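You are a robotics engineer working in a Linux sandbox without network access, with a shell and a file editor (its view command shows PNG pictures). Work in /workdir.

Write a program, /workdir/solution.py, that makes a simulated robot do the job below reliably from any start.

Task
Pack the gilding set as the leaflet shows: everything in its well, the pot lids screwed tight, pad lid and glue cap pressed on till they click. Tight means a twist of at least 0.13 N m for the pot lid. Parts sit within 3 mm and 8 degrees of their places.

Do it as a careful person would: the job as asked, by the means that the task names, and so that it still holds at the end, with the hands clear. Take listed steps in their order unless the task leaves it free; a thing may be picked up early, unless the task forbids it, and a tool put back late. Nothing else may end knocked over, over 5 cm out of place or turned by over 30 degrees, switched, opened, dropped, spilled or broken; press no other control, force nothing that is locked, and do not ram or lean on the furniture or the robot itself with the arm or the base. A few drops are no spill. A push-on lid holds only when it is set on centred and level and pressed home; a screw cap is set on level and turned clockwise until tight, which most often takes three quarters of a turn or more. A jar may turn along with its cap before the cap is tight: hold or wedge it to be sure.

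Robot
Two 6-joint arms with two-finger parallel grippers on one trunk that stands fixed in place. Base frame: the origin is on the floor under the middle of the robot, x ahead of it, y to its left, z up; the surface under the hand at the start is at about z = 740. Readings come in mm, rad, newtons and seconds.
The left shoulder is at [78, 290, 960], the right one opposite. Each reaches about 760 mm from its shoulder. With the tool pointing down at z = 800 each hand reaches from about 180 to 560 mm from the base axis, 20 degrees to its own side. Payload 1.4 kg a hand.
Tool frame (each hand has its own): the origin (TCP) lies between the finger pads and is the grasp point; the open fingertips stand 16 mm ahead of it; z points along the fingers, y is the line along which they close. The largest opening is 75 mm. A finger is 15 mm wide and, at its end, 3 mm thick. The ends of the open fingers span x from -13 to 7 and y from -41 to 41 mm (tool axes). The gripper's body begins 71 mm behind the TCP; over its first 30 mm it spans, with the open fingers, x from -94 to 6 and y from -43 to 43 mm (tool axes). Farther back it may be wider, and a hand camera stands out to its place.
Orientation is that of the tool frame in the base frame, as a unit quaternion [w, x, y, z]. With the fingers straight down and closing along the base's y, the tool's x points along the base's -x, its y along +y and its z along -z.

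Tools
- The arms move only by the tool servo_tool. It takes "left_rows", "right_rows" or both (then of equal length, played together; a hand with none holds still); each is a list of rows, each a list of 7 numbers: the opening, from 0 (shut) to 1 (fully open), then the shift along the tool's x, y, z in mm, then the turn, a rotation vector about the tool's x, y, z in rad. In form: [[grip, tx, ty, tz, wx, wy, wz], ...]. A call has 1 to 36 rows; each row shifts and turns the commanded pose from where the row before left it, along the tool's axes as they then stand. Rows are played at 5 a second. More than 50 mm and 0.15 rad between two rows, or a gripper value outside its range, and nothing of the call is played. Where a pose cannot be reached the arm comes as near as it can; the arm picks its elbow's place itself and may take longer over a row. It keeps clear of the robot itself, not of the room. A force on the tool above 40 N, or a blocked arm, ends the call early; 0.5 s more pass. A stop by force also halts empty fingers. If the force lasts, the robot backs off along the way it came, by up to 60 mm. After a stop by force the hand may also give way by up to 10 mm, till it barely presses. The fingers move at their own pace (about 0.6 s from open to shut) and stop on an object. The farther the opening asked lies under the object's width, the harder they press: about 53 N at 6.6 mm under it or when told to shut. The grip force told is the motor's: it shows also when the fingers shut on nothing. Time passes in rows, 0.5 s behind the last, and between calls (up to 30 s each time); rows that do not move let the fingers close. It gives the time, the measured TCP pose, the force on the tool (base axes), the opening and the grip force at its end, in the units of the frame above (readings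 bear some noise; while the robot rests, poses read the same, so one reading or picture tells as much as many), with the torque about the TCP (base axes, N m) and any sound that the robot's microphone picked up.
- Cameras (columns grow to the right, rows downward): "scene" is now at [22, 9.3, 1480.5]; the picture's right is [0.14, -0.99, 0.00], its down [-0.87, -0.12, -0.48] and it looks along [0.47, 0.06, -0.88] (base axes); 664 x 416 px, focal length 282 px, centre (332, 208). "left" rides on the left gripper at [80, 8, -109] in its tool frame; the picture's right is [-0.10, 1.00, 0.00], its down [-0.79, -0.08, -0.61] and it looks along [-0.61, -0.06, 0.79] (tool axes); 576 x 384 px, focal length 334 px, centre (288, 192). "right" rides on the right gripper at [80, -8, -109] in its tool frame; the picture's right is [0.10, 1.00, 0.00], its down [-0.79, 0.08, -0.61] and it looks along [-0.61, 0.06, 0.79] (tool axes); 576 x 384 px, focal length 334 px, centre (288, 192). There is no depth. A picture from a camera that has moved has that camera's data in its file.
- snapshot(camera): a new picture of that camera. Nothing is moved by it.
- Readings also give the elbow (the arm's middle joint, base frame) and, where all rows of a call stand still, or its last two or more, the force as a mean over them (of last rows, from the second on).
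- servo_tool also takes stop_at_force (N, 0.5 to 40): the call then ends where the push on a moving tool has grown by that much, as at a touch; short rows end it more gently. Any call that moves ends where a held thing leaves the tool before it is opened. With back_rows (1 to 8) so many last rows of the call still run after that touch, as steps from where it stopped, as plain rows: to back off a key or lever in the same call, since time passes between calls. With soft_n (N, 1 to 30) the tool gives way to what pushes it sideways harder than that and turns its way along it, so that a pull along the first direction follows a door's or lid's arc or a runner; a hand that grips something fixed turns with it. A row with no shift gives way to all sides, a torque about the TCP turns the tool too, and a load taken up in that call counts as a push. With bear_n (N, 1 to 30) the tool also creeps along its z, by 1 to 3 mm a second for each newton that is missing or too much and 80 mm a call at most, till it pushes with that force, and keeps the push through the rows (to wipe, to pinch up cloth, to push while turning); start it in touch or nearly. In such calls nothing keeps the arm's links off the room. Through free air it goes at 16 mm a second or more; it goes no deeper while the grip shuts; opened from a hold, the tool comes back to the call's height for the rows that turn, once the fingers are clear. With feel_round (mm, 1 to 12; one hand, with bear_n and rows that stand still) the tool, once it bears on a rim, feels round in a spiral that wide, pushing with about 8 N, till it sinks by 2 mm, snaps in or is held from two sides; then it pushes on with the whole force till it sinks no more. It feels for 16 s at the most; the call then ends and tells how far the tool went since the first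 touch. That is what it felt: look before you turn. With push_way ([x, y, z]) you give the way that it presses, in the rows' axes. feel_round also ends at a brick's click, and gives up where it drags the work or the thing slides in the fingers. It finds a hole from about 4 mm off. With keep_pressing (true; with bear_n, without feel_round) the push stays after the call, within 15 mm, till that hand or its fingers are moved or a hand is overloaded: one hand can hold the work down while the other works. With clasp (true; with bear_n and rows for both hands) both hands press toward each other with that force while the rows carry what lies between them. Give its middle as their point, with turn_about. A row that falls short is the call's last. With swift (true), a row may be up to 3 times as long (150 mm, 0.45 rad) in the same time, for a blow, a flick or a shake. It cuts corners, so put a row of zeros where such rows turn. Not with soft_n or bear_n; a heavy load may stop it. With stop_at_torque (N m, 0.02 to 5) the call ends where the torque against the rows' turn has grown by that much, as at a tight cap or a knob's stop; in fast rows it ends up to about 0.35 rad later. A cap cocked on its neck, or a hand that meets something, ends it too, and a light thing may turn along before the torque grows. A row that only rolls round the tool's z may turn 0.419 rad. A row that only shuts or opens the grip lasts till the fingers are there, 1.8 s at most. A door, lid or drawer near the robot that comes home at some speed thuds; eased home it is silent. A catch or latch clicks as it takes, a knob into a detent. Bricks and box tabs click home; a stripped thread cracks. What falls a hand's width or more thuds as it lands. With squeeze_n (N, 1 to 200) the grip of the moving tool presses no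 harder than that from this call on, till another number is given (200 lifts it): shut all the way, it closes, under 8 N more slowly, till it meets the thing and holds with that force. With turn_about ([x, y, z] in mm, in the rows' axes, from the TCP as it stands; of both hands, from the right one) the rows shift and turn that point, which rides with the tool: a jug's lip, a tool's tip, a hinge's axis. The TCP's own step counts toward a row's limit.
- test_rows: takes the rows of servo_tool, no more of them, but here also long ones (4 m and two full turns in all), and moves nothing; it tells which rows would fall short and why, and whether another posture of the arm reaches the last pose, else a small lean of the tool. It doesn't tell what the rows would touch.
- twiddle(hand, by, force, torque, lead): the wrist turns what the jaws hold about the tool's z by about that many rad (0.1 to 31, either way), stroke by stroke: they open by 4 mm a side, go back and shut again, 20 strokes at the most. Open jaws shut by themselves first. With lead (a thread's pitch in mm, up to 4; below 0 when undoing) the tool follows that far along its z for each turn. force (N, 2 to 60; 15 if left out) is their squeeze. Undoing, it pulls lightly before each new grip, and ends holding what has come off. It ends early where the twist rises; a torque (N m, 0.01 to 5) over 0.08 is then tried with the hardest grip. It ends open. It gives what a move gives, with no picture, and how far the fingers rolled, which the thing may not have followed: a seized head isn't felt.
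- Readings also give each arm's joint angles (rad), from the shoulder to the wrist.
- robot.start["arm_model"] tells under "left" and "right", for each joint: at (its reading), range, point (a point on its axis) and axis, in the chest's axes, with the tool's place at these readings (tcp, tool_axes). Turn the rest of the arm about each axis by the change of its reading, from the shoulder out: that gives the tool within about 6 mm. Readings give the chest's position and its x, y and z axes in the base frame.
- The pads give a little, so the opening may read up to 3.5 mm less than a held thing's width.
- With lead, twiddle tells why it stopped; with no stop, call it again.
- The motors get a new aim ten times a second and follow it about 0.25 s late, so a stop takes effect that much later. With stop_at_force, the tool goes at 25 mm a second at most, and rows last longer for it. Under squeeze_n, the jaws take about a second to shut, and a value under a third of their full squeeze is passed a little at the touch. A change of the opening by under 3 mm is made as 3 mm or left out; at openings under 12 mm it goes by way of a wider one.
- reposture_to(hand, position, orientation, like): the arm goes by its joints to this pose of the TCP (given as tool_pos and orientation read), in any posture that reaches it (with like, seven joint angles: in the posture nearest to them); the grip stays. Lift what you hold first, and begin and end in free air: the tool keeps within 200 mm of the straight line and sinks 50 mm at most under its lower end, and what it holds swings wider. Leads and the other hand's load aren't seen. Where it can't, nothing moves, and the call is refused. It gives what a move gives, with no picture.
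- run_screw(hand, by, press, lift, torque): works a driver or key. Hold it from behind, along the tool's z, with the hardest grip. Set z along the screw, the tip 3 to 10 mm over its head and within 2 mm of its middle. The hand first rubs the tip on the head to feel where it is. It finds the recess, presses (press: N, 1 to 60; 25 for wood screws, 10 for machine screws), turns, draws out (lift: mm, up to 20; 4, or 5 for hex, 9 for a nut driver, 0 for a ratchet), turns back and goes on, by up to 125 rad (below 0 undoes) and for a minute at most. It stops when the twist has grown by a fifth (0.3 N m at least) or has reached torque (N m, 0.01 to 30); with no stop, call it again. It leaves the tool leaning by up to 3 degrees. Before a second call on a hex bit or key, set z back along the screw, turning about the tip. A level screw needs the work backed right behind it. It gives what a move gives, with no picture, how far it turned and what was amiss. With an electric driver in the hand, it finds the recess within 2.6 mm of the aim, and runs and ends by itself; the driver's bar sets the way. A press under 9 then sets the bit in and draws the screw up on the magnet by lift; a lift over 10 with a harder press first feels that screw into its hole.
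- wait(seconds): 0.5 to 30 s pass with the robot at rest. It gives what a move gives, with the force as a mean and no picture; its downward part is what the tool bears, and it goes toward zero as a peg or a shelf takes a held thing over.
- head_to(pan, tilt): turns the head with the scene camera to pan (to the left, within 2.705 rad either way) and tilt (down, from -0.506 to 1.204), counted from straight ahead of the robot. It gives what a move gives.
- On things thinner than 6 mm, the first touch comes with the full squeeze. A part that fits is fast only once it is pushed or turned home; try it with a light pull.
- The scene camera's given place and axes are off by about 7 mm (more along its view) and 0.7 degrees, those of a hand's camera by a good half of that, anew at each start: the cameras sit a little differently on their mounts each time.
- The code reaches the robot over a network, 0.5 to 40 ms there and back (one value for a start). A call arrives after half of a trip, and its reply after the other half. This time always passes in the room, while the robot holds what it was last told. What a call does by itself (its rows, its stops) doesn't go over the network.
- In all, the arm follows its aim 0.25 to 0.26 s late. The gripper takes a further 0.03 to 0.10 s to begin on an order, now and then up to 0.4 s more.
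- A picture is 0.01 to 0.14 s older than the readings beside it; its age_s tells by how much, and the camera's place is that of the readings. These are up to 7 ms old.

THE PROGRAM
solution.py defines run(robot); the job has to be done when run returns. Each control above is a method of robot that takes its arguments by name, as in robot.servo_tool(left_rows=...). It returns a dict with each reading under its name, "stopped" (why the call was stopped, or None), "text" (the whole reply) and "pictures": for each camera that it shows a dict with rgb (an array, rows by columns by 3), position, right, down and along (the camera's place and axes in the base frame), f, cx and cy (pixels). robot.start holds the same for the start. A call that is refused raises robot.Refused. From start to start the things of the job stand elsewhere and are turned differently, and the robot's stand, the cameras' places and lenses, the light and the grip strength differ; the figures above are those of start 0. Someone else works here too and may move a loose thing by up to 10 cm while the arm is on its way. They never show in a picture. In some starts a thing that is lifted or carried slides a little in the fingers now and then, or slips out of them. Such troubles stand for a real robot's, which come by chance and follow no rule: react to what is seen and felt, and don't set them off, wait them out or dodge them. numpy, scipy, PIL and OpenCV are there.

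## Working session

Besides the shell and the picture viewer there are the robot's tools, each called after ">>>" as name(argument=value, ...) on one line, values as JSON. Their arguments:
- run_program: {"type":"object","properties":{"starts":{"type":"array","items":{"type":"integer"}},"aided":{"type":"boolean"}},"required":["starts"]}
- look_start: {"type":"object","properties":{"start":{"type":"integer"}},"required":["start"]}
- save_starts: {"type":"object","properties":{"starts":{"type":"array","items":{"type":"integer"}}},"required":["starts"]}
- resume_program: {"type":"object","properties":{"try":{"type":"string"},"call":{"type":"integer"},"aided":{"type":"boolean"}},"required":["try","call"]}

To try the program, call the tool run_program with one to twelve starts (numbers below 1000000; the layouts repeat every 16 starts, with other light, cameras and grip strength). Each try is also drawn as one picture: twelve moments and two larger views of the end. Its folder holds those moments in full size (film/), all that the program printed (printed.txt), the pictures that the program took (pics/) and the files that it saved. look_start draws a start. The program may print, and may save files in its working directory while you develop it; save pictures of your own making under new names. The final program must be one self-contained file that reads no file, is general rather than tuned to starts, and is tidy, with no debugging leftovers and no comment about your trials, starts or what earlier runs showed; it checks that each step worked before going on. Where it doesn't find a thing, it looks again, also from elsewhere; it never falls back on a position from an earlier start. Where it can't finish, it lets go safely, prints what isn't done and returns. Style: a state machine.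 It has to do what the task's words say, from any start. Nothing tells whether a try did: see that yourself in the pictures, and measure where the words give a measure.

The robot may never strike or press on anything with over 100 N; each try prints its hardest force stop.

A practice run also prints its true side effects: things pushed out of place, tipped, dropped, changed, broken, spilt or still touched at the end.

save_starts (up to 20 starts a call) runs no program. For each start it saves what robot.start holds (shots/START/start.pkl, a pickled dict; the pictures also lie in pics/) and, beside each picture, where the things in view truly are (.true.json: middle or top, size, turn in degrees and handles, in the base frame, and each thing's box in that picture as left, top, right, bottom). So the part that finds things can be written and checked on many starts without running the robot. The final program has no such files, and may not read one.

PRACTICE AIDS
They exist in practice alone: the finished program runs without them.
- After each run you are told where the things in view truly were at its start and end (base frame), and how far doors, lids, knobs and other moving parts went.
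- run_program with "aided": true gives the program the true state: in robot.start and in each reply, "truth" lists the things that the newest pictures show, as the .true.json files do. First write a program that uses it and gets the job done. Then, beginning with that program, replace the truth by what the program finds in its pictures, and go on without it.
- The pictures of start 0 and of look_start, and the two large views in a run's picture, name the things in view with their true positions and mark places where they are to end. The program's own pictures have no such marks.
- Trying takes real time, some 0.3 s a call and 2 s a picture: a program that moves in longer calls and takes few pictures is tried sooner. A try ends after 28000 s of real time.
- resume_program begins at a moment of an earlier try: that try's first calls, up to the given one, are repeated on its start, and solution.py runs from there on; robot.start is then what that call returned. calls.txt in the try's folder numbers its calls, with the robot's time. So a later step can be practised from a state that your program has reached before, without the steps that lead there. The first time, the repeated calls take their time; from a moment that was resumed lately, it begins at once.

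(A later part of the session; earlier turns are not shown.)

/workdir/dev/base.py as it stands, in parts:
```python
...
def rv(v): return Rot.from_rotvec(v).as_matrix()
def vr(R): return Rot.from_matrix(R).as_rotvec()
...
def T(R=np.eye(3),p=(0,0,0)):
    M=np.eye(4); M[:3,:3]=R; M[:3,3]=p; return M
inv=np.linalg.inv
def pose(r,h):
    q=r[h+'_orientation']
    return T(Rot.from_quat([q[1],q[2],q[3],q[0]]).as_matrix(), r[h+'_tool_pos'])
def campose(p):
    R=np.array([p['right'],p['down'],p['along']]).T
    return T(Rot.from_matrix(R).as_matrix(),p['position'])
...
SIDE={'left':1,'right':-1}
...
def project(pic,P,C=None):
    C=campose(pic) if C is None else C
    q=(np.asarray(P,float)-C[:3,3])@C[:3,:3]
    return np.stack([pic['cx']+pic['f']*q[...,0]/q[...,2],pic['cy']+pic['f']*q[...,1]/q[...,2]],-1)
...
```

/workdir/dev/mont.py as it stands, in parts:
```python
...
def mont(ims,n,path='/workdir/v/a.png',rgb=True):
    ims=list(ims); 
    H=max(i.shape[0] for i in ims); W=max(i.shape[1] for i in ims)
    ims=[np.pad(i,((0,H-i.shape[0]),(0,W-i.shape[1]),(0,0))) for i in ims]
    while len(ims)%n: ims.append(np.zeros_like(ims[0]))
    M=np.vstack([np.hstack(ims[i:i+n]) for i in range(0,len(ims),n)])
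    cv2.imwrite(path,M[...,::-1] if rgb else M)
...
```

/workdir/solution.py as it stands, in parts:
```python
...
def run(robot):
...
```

View /workdir/v/a.png

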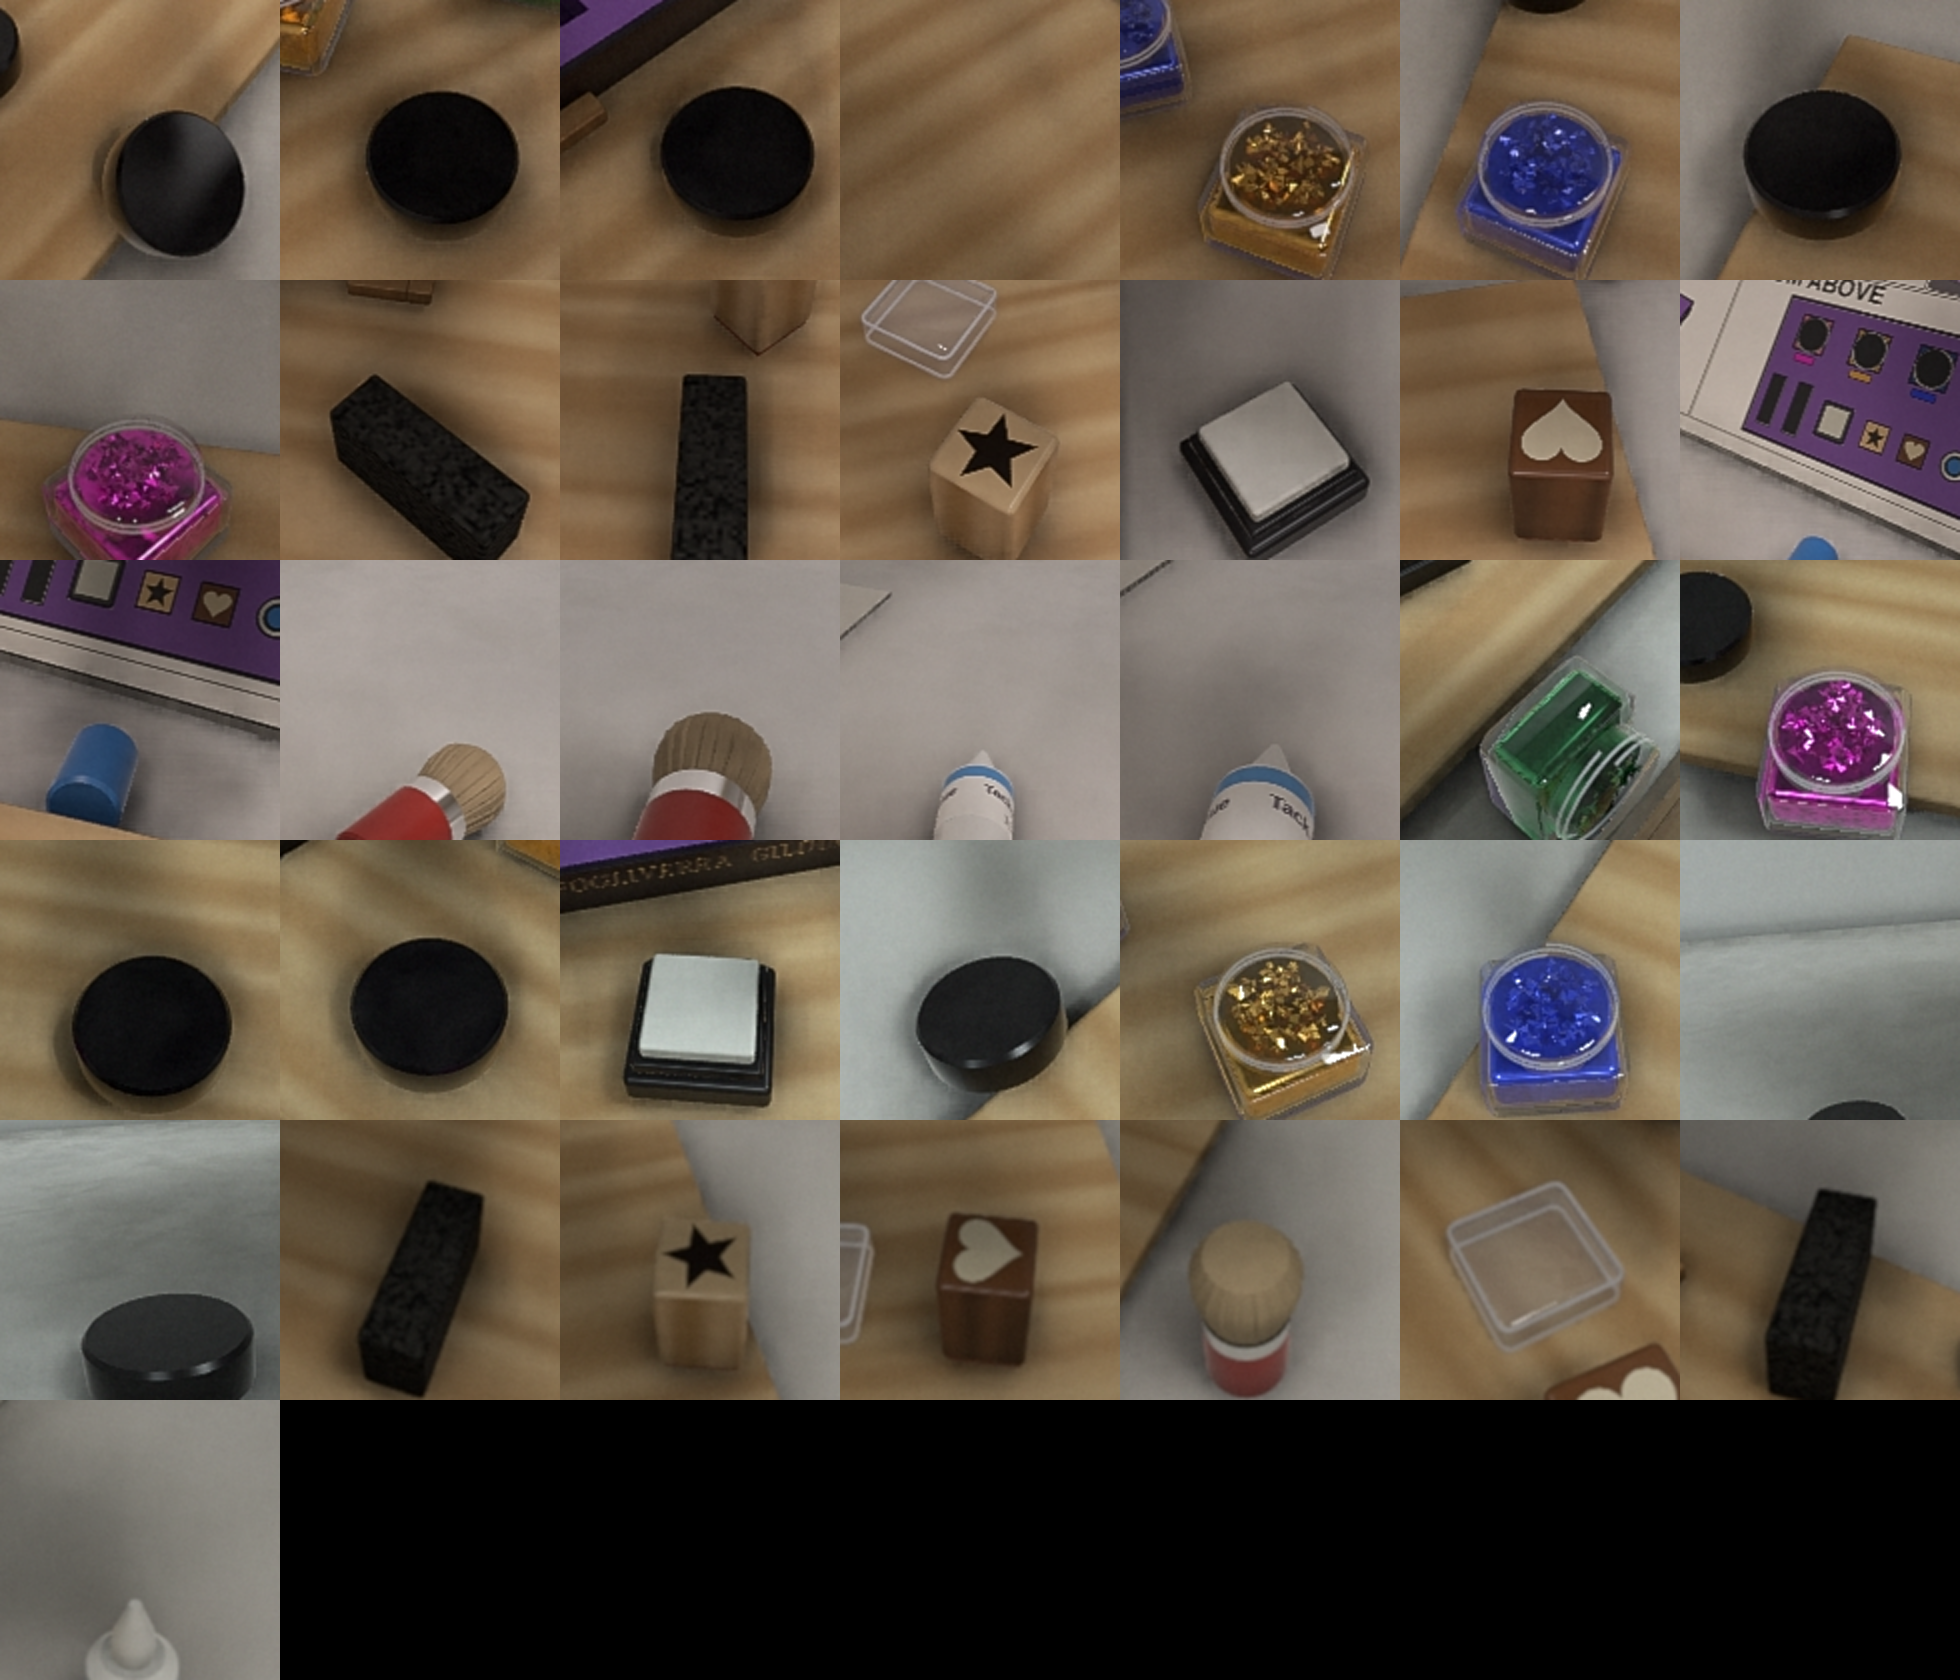

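```bash
cd /workdir; python3 -c "
import sys; sys.path.insert(0,'dev')
from base import *; from mont import *
L=pickle.load(open(f'runs/006_start1/log.pkl','rb'))
G=[e['pic']['rgb'][::-1,::-1] for e in L if e['tag']=='grip']
O=[e['pic']['rgb'][::-1,::-1] if e['cam']!='scene' else e['pic']['rgb'][:384,44:620] for e in L if e['tag']=='other']
g=lambda i:(255*(i/255.)**.6).astype(np.uint8)
mont([g(i) for i in [G[0],G[2],G[4],O[0],O[3],O[6],O[2],O[5],O[8]]],3)
"
```

```text
(no output)
```

View /workdir/v/a.png

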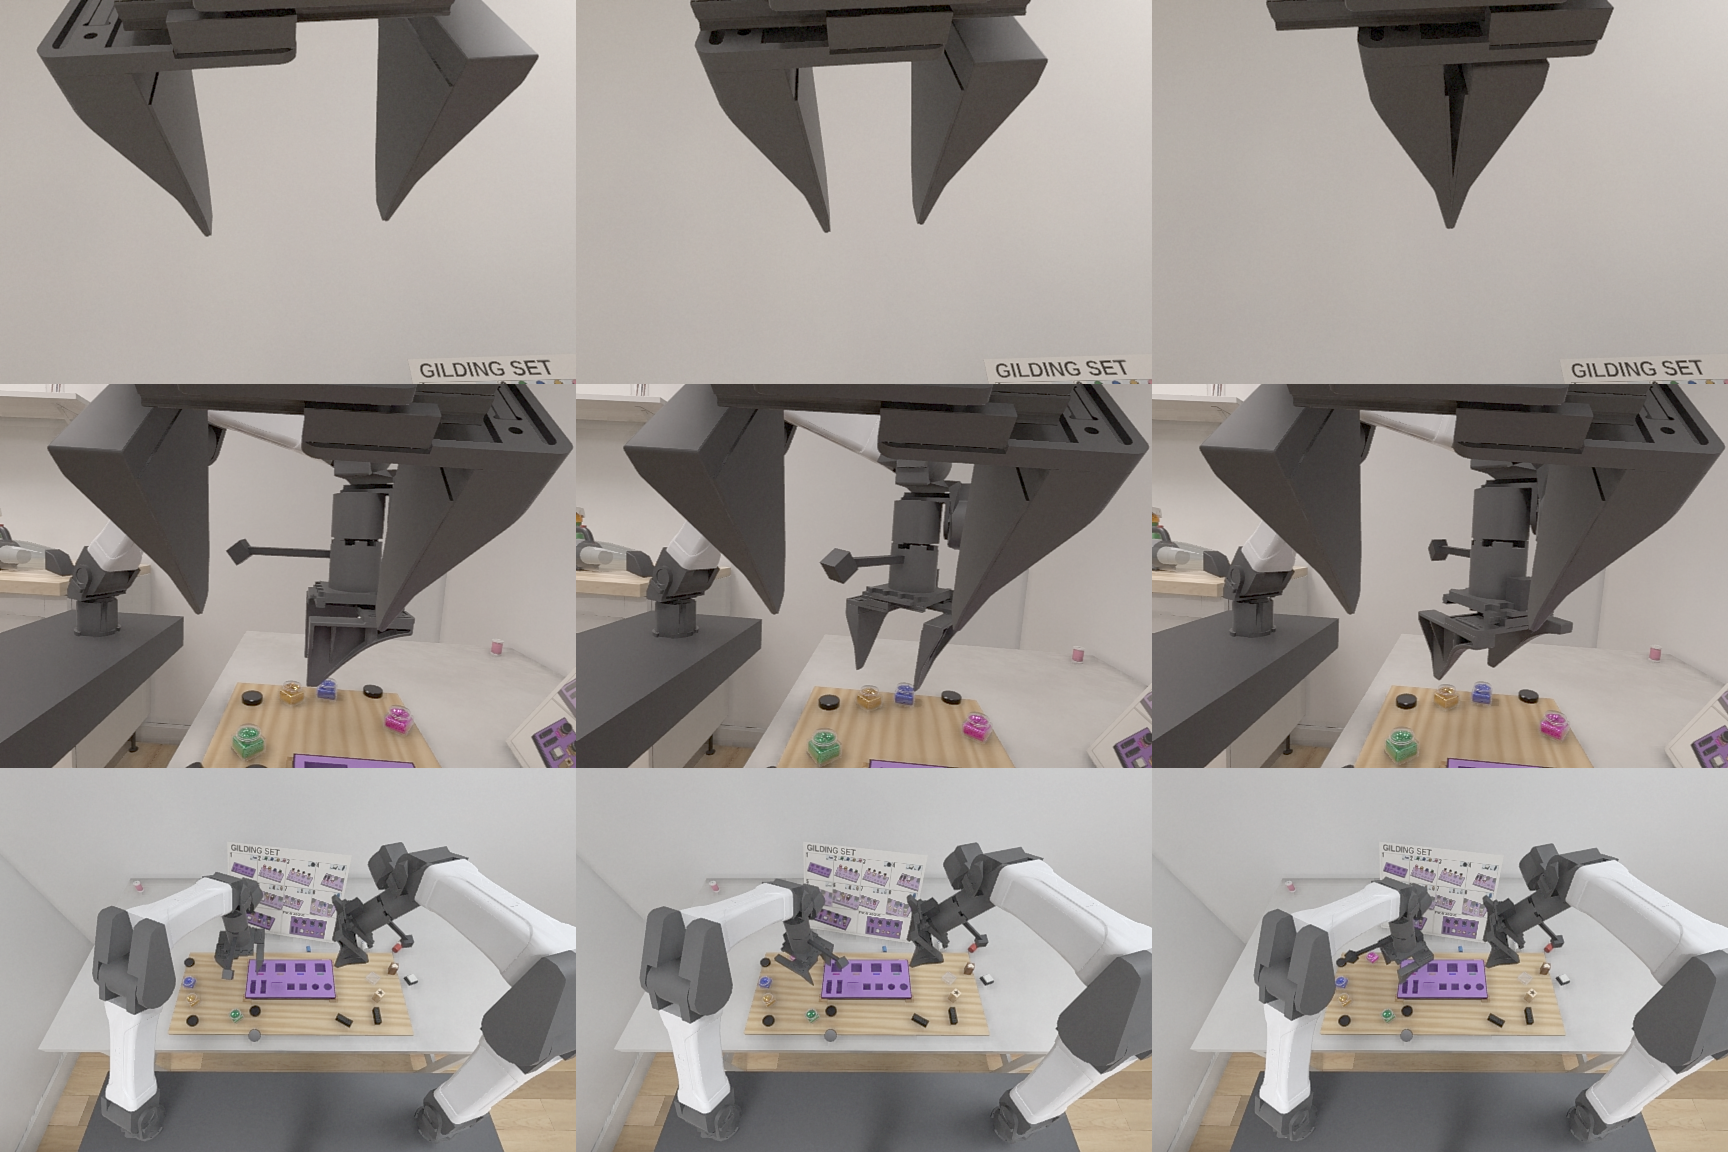

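```bash
cd /workdir; python3 -c "
import sys; sys.path.insert(0,'dev')
from base import *; from mont import *
L=pickle.load(open(f'runs/006_start1/log.pkl','rb'))
O=[e for e in L if e['tag']=='other']
e=O[0]; p=e['pic']; P=pose(e['r'],'left')
xs,zs=np.meshgrid(np.arange(130,-130,-.25),np.arange(-200,40,.25))
o=[]
for y in (-39,0):
    X=np.stack([xs,0*xs+y,zs],-1)@P[:3,:3].T+P[:3,3]
    uv=project(p,X).astype(np.float32)
    im=cv2.remap((255*(p['rgb']/255.)**.45).astype(np.uint8),uv[...,0],uv[...,1],cv2.INTER_CUBIC)
    for x in range(-120,130,20):
        for z in range(-200,40,20):
            cv2.circle(im,((130-x)*4,(z+200)*4),2 if x or z else 5,(255,0,0),-1)
    o.append(im[:,100:1000])
mont(o,2)
G=[e['pic']['rgb'][::-1,::-1] for e in L if e['tag']=='grip']
g=lambda i:(255*np.clip(i/140.,0,1)**.7).astype(np.uint8)
mont([up(g(G[0])[20:250,20:560],3.4)],1,'/workdir/v/b.png')
"
```

```text
(no output)
```

View /workdir/v/a.png

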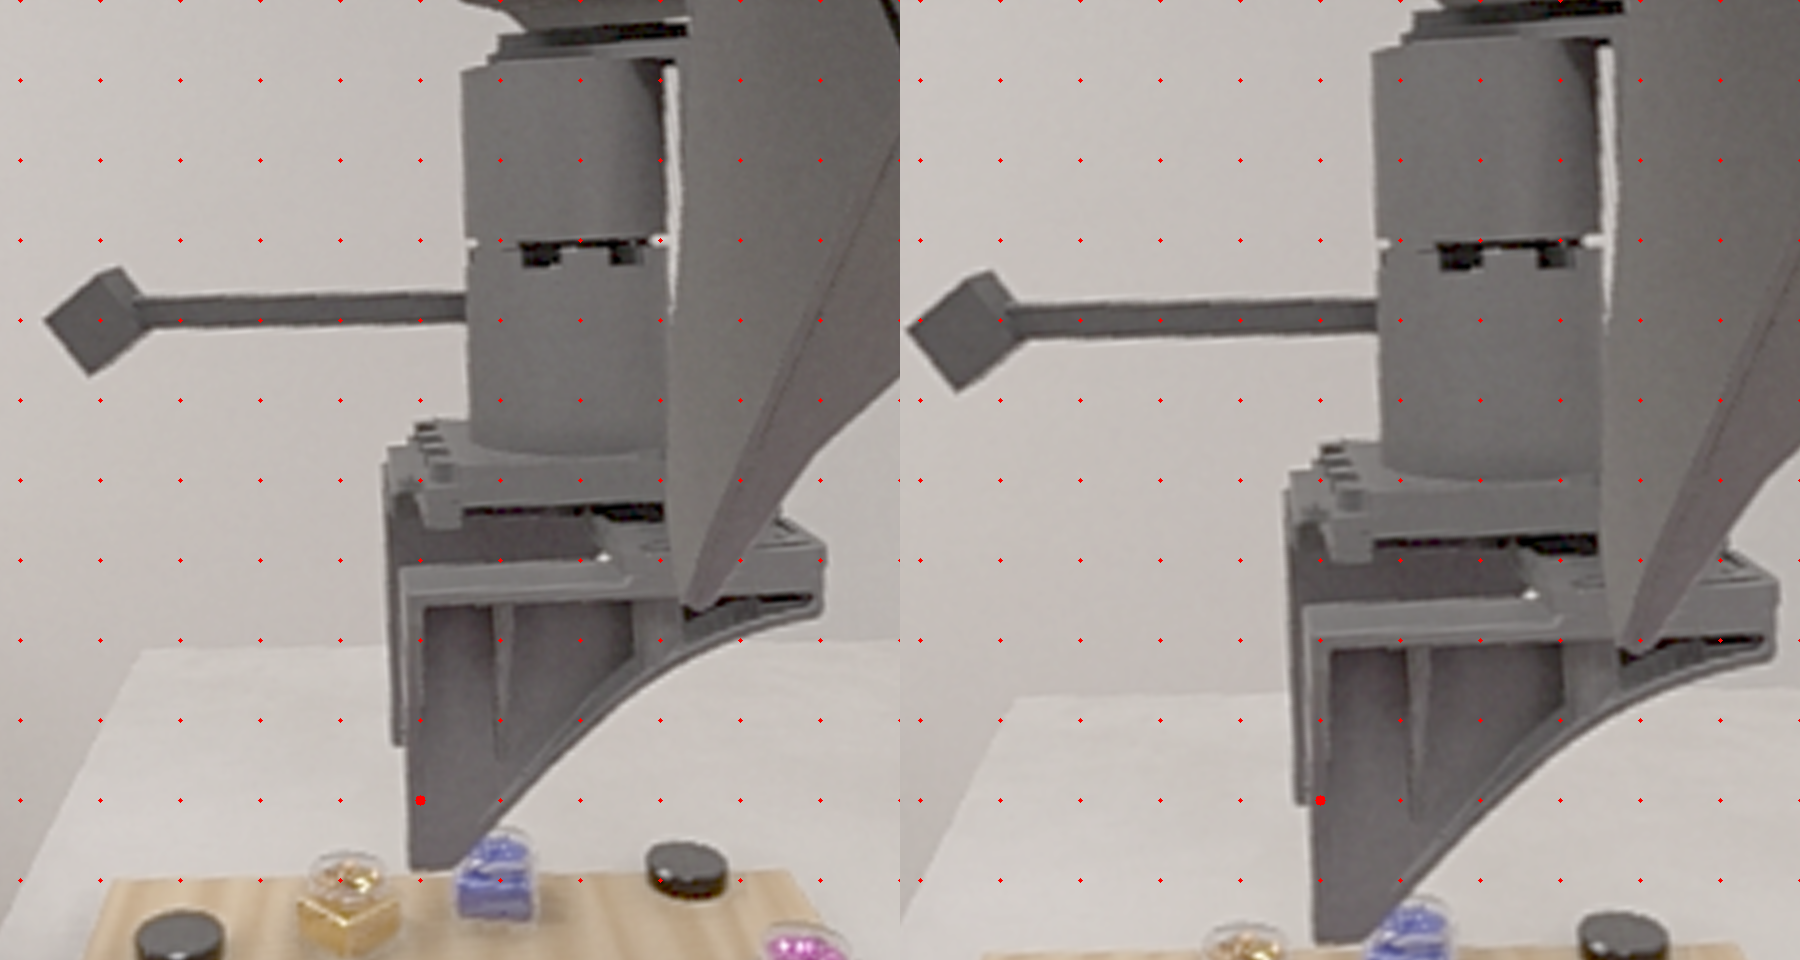

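View /workdir/v/b.png

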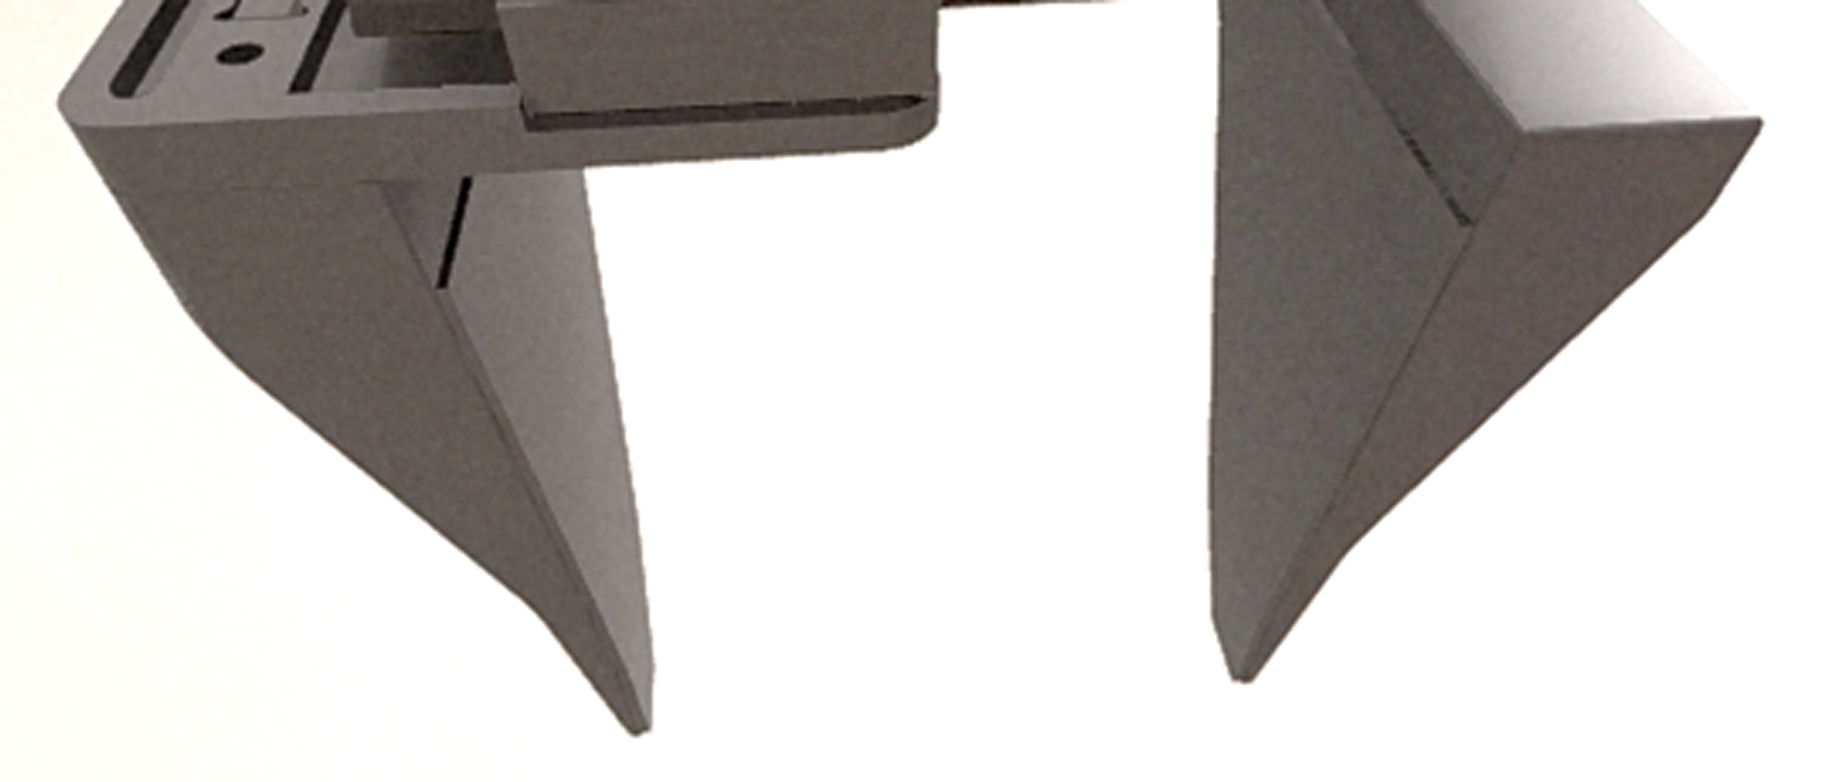

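```bash
cd /workdir/dev; cat > fing.py <<'EOF'
import sys; sys.path.insert(0,'/workdir/dev')
from base import *; from mont import *
from scipy.ndimage import map_coordinates, gaussian_filter1d
from scipy.optimize import least_squares
np.set_printoptions(precision=2,suppress=True,linewidth=170)
Xs={'left':[],'right':[]}; pics=[]
for s in range(16):
    d=pickle.load(open(f'/workdir/shots/{s}/start.pkl','rb'))
    for h in Xs: Xs[h].append(inv(pose(d,h))@campose(d['pictures'][h])); pics.append((f'{s}',h,d['pictures'][h]['rgb'],d[h+'_grip_width']))
X0={h:T(Rot.from_matrix(np.array(X)[:,:3,:3]).mean().as_matrix(),np.mean(X,0)[:3,3]) for h,X in Xs.items()}
for h in X0: print(h,X0[h].round(4).tolist(),np.std(Xs[h],0)[:3,3], vr(X0[h][:3,:3]).round(4).tolist())
for run in('005_start0','005_start14','006_start1','006_start4'):
    for e in pickle.load(open(f'/workdir/runs/{run}/log.pkl','rb')):
        if e['tag']=='grip' and e['r'][e['cam']+'_grip_width']>10: pics.append((run[9:],e['cam'],e['pic']['rgb'],e['r'][e['cam']+'_grip_width']))
pickle.dump((pics,X0),open('fp.pkl','wb'))
def ray(px):
    u=575-(20+(px[0]+.5)/3.4-.5); v=383-(20+(px[1]+.5)/3.4-.5)
    return X0['left'][:3,:3]@[(u-287.5)/334.3,(v-191.5)/334.3,1]
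o=X0['left'][:3,3]
def on(px,ax,val): d=ray(px); return o+d*(val-o[ax])/d[ax]
lines=[(1,[on(p,0,6) for p in[(62,108),(185,305),(235,360),(535,610),(632,733)]]),(1,[on(p,1,37.5) for p in[(585,170),(610,320),(632,470),(653,660),(651,728)]]),
 (-1,[on(p,0,6) for p in[(1762,122),(1703,215),(1350,545),(1252,680)]]),(-1,[on(p,1,-37.5) for p in[(1220,20),(1215,250),(1210,460),(1213,615),(1235,678)]])]
for s,l in lines: print(s,np.array(l))
pickle.dump(lines,open('fl.pkl','wb'))
EOF
python3 fing.py
```

```text
left [[-0.098, -0.7868, -0.6094, 80.1391], [0.9952, -0.0771, -0.0605, 7.8016], [0.0006, -0.6124, 0.7905, -109.3566], [0.0, 0.0, 0.0, 1.0]] [0.34 0.65 0.15] [-0.4961, -0.5484, 1.6018]
right [[0.0972, -0.787, -0.6092, 80.0746], [0.9953, 0.0772, 0.0591, -7.7901], [0.0006, -0.6121, 0.7908, -110.4635], [0.0, 0.0, 0.0, 1.0]] [0.5  0.21 0.36] [-0.533, -0.4843, 1.4155]
1 [[  6.    55.43 -70.22]
 [  6.    55.44 -54.48]
 [  6.    54.28 -48.99]
 [  6.    39.91 -13.76]
 [  6.    34.86  12.34]]
1 [[-59.49  37.5  -23.63]
 [-51.31  37.5   -5.21]
 [-40.25  37.5   13.82]
 [-20.88  37.5   35.65]
 [ -9.36  37.5   36.59]]
-1 [[  6.   -64.71 -62.5 ]
 [  6.   -64.71 -54.35]
 [  6.   -47.64 -14.12]
 [  6.   -43.11  12.14]]
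-1 [[-39.17 -37.5  -49.74]
 [-25.42 -37.5  -30.28]
 [-11.52 -37.5  -10.34]
 [  1.32 -37.5    3.79]
 [ 10.92 -37.5    3.32]]
```

```bash
cd /workdir/dev; cat > fing2.py <<'EOF'
import sys; sys.path.insert(0,'/workdir/dev')
from base import *; from mont import *
from scipy.ndimage import map_coordinates, gaussian_filter1d
from scipy.optimize import least_squares
np.set_printoptions(precision=2,suppress=True,linewidth=170)
pics,X0=pickle.load(open('fp.pkl','rb'))
for run in('005_start0','005_start14','006_start1','006_start4'):
  for h in X0:
    X=[inv(pose(e['r'],e['cam']))@campose(e['pic']) for e in pickle.load(open(f'/workdir/runs/{run}/log.pkl','rb')) if e['tag']=='grip' and e['cam']==h]
    print(run,h,np.mean(X,0)[:3,3],np.std(X,0)[:3,3],vr(np.mean(X,0)[:3,:3]).round(4).tolist())
def nominal(s):
    p=np.array([80.,8*s,-109.5]); z=np.array([-.6093,-.0598*s,.7907]); x=np.array([-.0976*s,.9952,0]); z/=np.linalg.norm(z); x-=z*(x@z); x/=np.linalg.norm(x)
    return T(np.array([x,np.cross(z,x),z]).T,p)
X0={h:nominal(SIDE[h]) for h in X0}
keys=sorted({(p[0],p[1]) for p in pics}); E={k:np.zeros(6) for k in keys}
o=X0['left'][:3,3]+[0,4,0]
def on(px,ax,val):
    u=575-(20+(px[0]+.5)/3.4-.5); v=383-(20+(px[1]+.5)/3.4-.5)
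    d=X0['left'][:3,:3]@[(u-287.5)/334.3,(v-191.5)/334.3,1]; return o+d*(val-o[ax])/d[ax]
lines=[(1,1,[on(p,0,6) for p in[(62,108),(185,305),(235,360),(535,610),(632,733)]]),(1,-1,[on(p,1,37.5) for p in[(585,170),(610,320),(632,470),(653,660),(651,728)]]),
 (-1,1,[on(p,0,6) for p in[(1762,122),(1703,215),(1350,545),(1252,680)]]),(-1,-1,[on(p,1,-37.5) for p in[(1220,20),(1215,250),(1210,460),(1213,615),(1235,678)]])]
V=np.vstack([l[2] for l in lines]); side=np.concatenate([[l[0]]*len(l[2]) for l in lines]); V[:,1]-=side*37.5
# tip edges
segs=[];k=0
for s,out,l in lines:
    segs+=[(k+i,k+i+1,s*out) for i in range(len(l)-1)]; k+=len(l)
ts=np.linspace(.12,.88,9)
A=np.repeat([s[0] for s in segs],len(ts));B=np.repeat([s[1] for s in segs],len(ts));O=np.repeat([s[2] for s in segs],len(ts));TT=np.tile(ts,len(segs))
def pr(V,e,h,w):
    W=V.copy(); W[:,1]+=side*w/2; W[:,1]*=SIDE[h]
    X=X0[h]@T(rv(e[:3]),e[3:]); q=(W-X[:3,3])@X[:3,:3]; return q[:,:2]/q[:,2:]*334.3+[287.5,191.5]
def match(rgb,uv,h,rng):
    t=uv[B]-uv[A]; n=np.c_[-t[:,1],t[:,0]]; n/=np.linalg.norm(n,axis=1,keepdims=True); n*=(np.sign(n[:,0])*O*SIDE[h])[:,None]
    p=uv[A]+t*TT[:,None]
    s=np.arange(-rng-3,rng+3.01,.25); X=p[:,None]+n[:,None]*s[None,:,None]
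    v=map_coordinates(rgb.astype(np.float32).mean(2),[X[...,1],X[...,0]],order=1,cval=np.nan)
    g=gaussian_filter1d(v,3,axis=1,order=1)*4; g[:,:12]=0;g[:,-12:]=0; g=np.nan_to_num(g)*(np.roll(v,10,1)<85)
    j=g.argmax(1); r=np.arange(len(p)); a,b,c=g[r,j-1],g[r,j],g[r,np.minimum(j+1,len(s)-1)]
    off=s[j]+.25*np.clip(.5*(a-c)/np.minimum(a-2*b+c,-1e-6),-1,1)
    return p+n*off[:,None],(b>10)&(j>12)&(j<len(s)-13)
def dist(uv,X):
    t=uv[B]-uv[A]; t/=np.linalg.norm(t,axis=1,keepdims=True); d=X-uv[A]; return d[:,0]*t[:,1]-d[:,1]*t[:,0]
SIG=np.array([.004]*3+[2.3]*3)
def fitE(k,rngs):
    for rng in rngs:
        ms=[(p,match(p[2],pr(V,E[k],k[1],p[3]),k[1],rng)) for p in pics if p[:2]==k]
        E[k]=least_squares(lambda e:np.concatenate([dist(pr(V,e,k[1],p[3]),X)[ok] for p,(X,ok) in ms]+[e/SIG*.3]),E[k],loss='cauchy',f_scale=rng/5,x_scale=SIG).x
    return ms
V0=V.copy()
for it,rngs in enumerate([(25,15,8),(20,10,6),(4,),(20,8,3),(2,),(2,)]):
    M={k:fitE(k,rngs) for k in keys}
    nv=V.size
    def f(x):
        Vn=x[:nv].reshape(-1,3); r=[]
        for i,k in enumerate(keys):
            e=x[nv+6*i:][:6]
            r+=[dist(pr(Vn,e,k[1],p[3]),X)[ok] for p,(X,ok) in M[k]]+[e/SIG*.3]
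        r.append((Vn-V0).ravel()*.02)
        r.append((pr(Vn,E['1','left'],'left',75)-pr(V0,np.r_[0,0,0,X0['left'][:3,:3].T@[0,4,0]],'left',75)).ravel()*.3)
        return np.concatenate(r)
    x=np.r_[V.ravel(),np.concatenate([E[k] for k in keys])]
    for _ in range(3):
        r=f(x); J=np.array([(f(x+np.eye(len(x))[j]*1e-5)-r)/1e-5 for j in range(len(x))]).T
        w=1/np.sqrt(1+(r/(rngs[-1]/4))**2); x-=np.linalg.lstsq(J*w[:,None],r*w,rcond=None)[0]
    V=x[:nv].reshape(-1,3)
    for i,k in enumerate(keys): E[k]=x[nv+6*i:][:6]
    print(np.median(abs(f(x))),f(x).std())
print(np.c_[side,V])
for k in keys: print(k,np.degrees(E[k][:3]),E[k][3:],[int(ok.sum()) for p,(X,ok) in M[k]][:2])
pickle.dump((V,side,E,X0),open('fm.pkl','wb'))
EOF
time python3 fing2.py
```

```text
005_start0 left [  80.16    7.32 -109.36] [0.12 0.05 0.04] [-0.4982, -0.5488, 1.6001]
005_start0 right [  79.61   -8.01 -110.38] [0.13 0.05 0.06] [-0.5353, -0.4843, 1.4156]
005_start14 left [  80.44    7.21 -109.25] [0.07 0.14 0.23] [-0.4967, -0.5469, 1.6015]
005_start14 right [  79.59   -7.93 -110.65] [0.09 0.08 0.19] [-0.5333, -0.4835, 1.4159]
006_start1 left [  79.84    8.47 -108.89] [0.04 0.05 0.06] [-0.4956, -0.548, 1.6004]
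006_start1 right [  79.35   -7.72 -109.88] [0.19 0.24 0.18] [-0.5342, -0.4821, 1.4148]
006_start4 left [  79.76    8.24 -109.16] [0.06 0.11 0.05] [-0.4979, -0.5483, 1.6013]
006_start4 right [  79.18   -7.64 -110.22] [0.15 0.12 0.12] [-0.5352, -0.4856, 1.4151]
0.12304331597393087 0.857794414555145
0.11156411681809653 0.5876554186902055
0.10793547194844688 0.402415297435913
0.10520778401183595 0.28359087692682655
0.1042175786504469 0.21671097343267925
0.1041554698162484 0.21412454037021034
[[  1.     0.12  24.46 -70.26]
 [  1.     1.05  23.85 -53.86]
 [  1.     2.48  21.87 -49.7 ]
 [  1.     2.28   7.   -13.87]
 [  1.     2.16   2.18  13.53]
 [  1.   -50.14   1.44 -32.77]
 [  1.   -37.93   0.61 -19.53]
 [  1.   -21.27  -0.5   -0.87]
 [  1.    -8.62  -0.49  13.32]
 [  1.     1.48  -0.41  13.58]
 [ -1.     2.55 -25.47 -63.36]
 [ -1.     2.59 -25.4  -55.87]
 [ -1.     2.59  -7.79 -13.99]
 [ -1.     2.36  -3.14  13.16]
 [ -1.   -59.33  -3.15 -42.78]
 [ -1.   -40.7   -1.84 -22.36]
 [ -1.   -21.14  -0.55  -0.5 ]
 [ -1.    -8.64  -0.52  13.28]
 [ -1.     1.64  -0.61  13.52]]
('0', 'left') [-0.1  -0.25  0.4 ] [-4.38 -1.33 -0.92] [127, 118]
('0', 'right') [0.24 0.43 0.17] [-4.66  2.62 -0.32] [122, 109]
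('1', 'left') [-0.09 -0.11  0.12] [ 3.9   2.42 -0.81] [120, 135]
('1', 'right') [-0.23 -0.26 -0.35] [1.84 5.86 2.52] [133, 135]
('10', 'left') [ 0.17 -0.07  0.04] [-0.61  7.06 -4.82] [128]
('10', 'right') [-0.08  0.01  0.19] [-5.72  4.62  7.48] [129]
('11', 'left') [ 0.03 -0.22 -0.04] [-2.29  7.01 -6.74] [115]
('11', 'right') [-0.06 -0.05  0.38] [-3.18  6.33  3.17] [129]
('12', 'left') [-0.21 -0.12  0.28] [-0.49  1.73  7.91] [129]
('12', 'right') [-0.12 -0.58 -0.  ] [-1.23  1.18  7.93] [120]
('13', 'left') [-0.17  0.33  0.21] [-0.29  4.77 -3.43] [121]
('13', 'right') [-0.2   0.22 -0.18] [2.66 1.3  5.53] [120]
('14', 'left') [0.3  0.09 0.33] [-0.2   4.15  5.14] [118, 117]
('14', 'right') [0.25 0.14 0.02] [ 1.96  6.11 -0.82] [124, 105]
('15', 'left') [-0.07 -0.27  0.18] [ 0.97 -0.99 -0.51] [126]
('15', 'right') [-0.09 -0.31 -0.21] [ 3.32 -0.92  4.5 ] [123]
('2', 'left') [ 0.   -0.12 -0.17] [-2.23 -0.2   1.7 ] [127]
('2', 'right') [ 0.1   0.19 -0.11] [-4.05  7.44  1.67] [131]
('3', 'left') [0.04 0.   0.01] [-5.41  8.15  7.91] [111]
('3', 'right') [-0.21 -0.06 -0.01] [ 5.48  4.66 -3.45] [114]
('4', 'left') [ 0.21  0.04 -0.2 ] [0.97 5.33 1.38] [124, 135]
('4', 'right') [-0.13 -0.24 -0.2 ] [ 0.56 -1.86 -7.43] [134, 135]
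('5', 'left') [-0.31 -0.38  0.03] [-0.77  5.2   0.71] [115]
('5', 'right') [-0.44 -0.18 -0.12] [-1.57 -1.34  3.59] [135]
('6', 'left') [-0.04  0.23 -0.04] [-1.93  7.38 -1.58] [124]
('6', 'right') [-0.22 -0.01  0.15] [-0.5   1.89  5.3 ] [127]
('7', 'left') [ 0.06 -0.25 -0.03] [4.16 2.01 0.67] [132]
('7', 'right') [0.21 0.14 0.26] [0.19 3.18 2.66] [135]
('8', 'left') [ 0.11  0.12 -0.64] [-2.02  3.43  2.17] [131]
('8', 'right') [-0.17 -0.02 -0.22] [-1.38  1.85 -0.08] [123]
('9', 'left') [ 0.04 -0.01 -0.39] [0.38 1.16 2.67] [130]
('9', 'right') [0.24 0.18 0.23] [ 0.4  4.4 -8.9] [116]
real	0m20.249s
user	0m22.766s
sys	0m0.321s
```

```bash
cd /workdir/dev; python3 -c "
from base import *
np.set_printoptions(precision=2,suppress=True,linewidth=170)
V,side,E,X0=pickle.load(open('fm.pkl','rb'))
D={h:np.array([(X0[h][:3,:3]@e[3:])*[1,SIDE[h],1] for k,e in E.items() if k[1]==h]) for h in X0}
R={h:np.array([(X0[h][:3,:3]@e[:3]) for k,e in E.items() if k[1]==h]) for h in X0}
for h in D: print(D[h].mean(0),D[h].std(0),np.degrees(R[h].mean(0)),np.degrees(R[h].std(0)))
A=np.vstack(list(D.values())); print(A.min(0),A.max(0),A.mean(0))
print(X0['left'].round(4).tolist())
"; cd ..; python3 -c "
import sys; sys.path.insert(0,'dev')
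from base import *; from mont import *
ims=[]
for run in ('006_start1','006_start4'):
  L=pickle.load(open(f'runs/{run}/log.pkl','rb'))
  ims.append(up(L[0]['pic']['rgb'][60:330,130:560],2.2))
mont(ims,2)
"
```

```text
[-3.19 -0.96 -1.63] [3.   2.54 3.82] [0.05 0.   0.04] [0.19 0.15 0.25]
[-3.25  0.05 -0.66] [3.62 2.85 4.13] [ 0.01 -0.06  0.01] [0.25 0.22 0.17]
[-10.7   -6.49  -9.74] [6.05 4.89 5.55] [-3.22 -0.45 -1.14]
[[-0.0976, -0.7869, -0.6093, 80.0], [0.9952, -0.0772, -0.0598, 8.0], [0.0, -0.6122, 0.7907, -109.5], [0.0, 0.0, 0.0, 1.0]]
```

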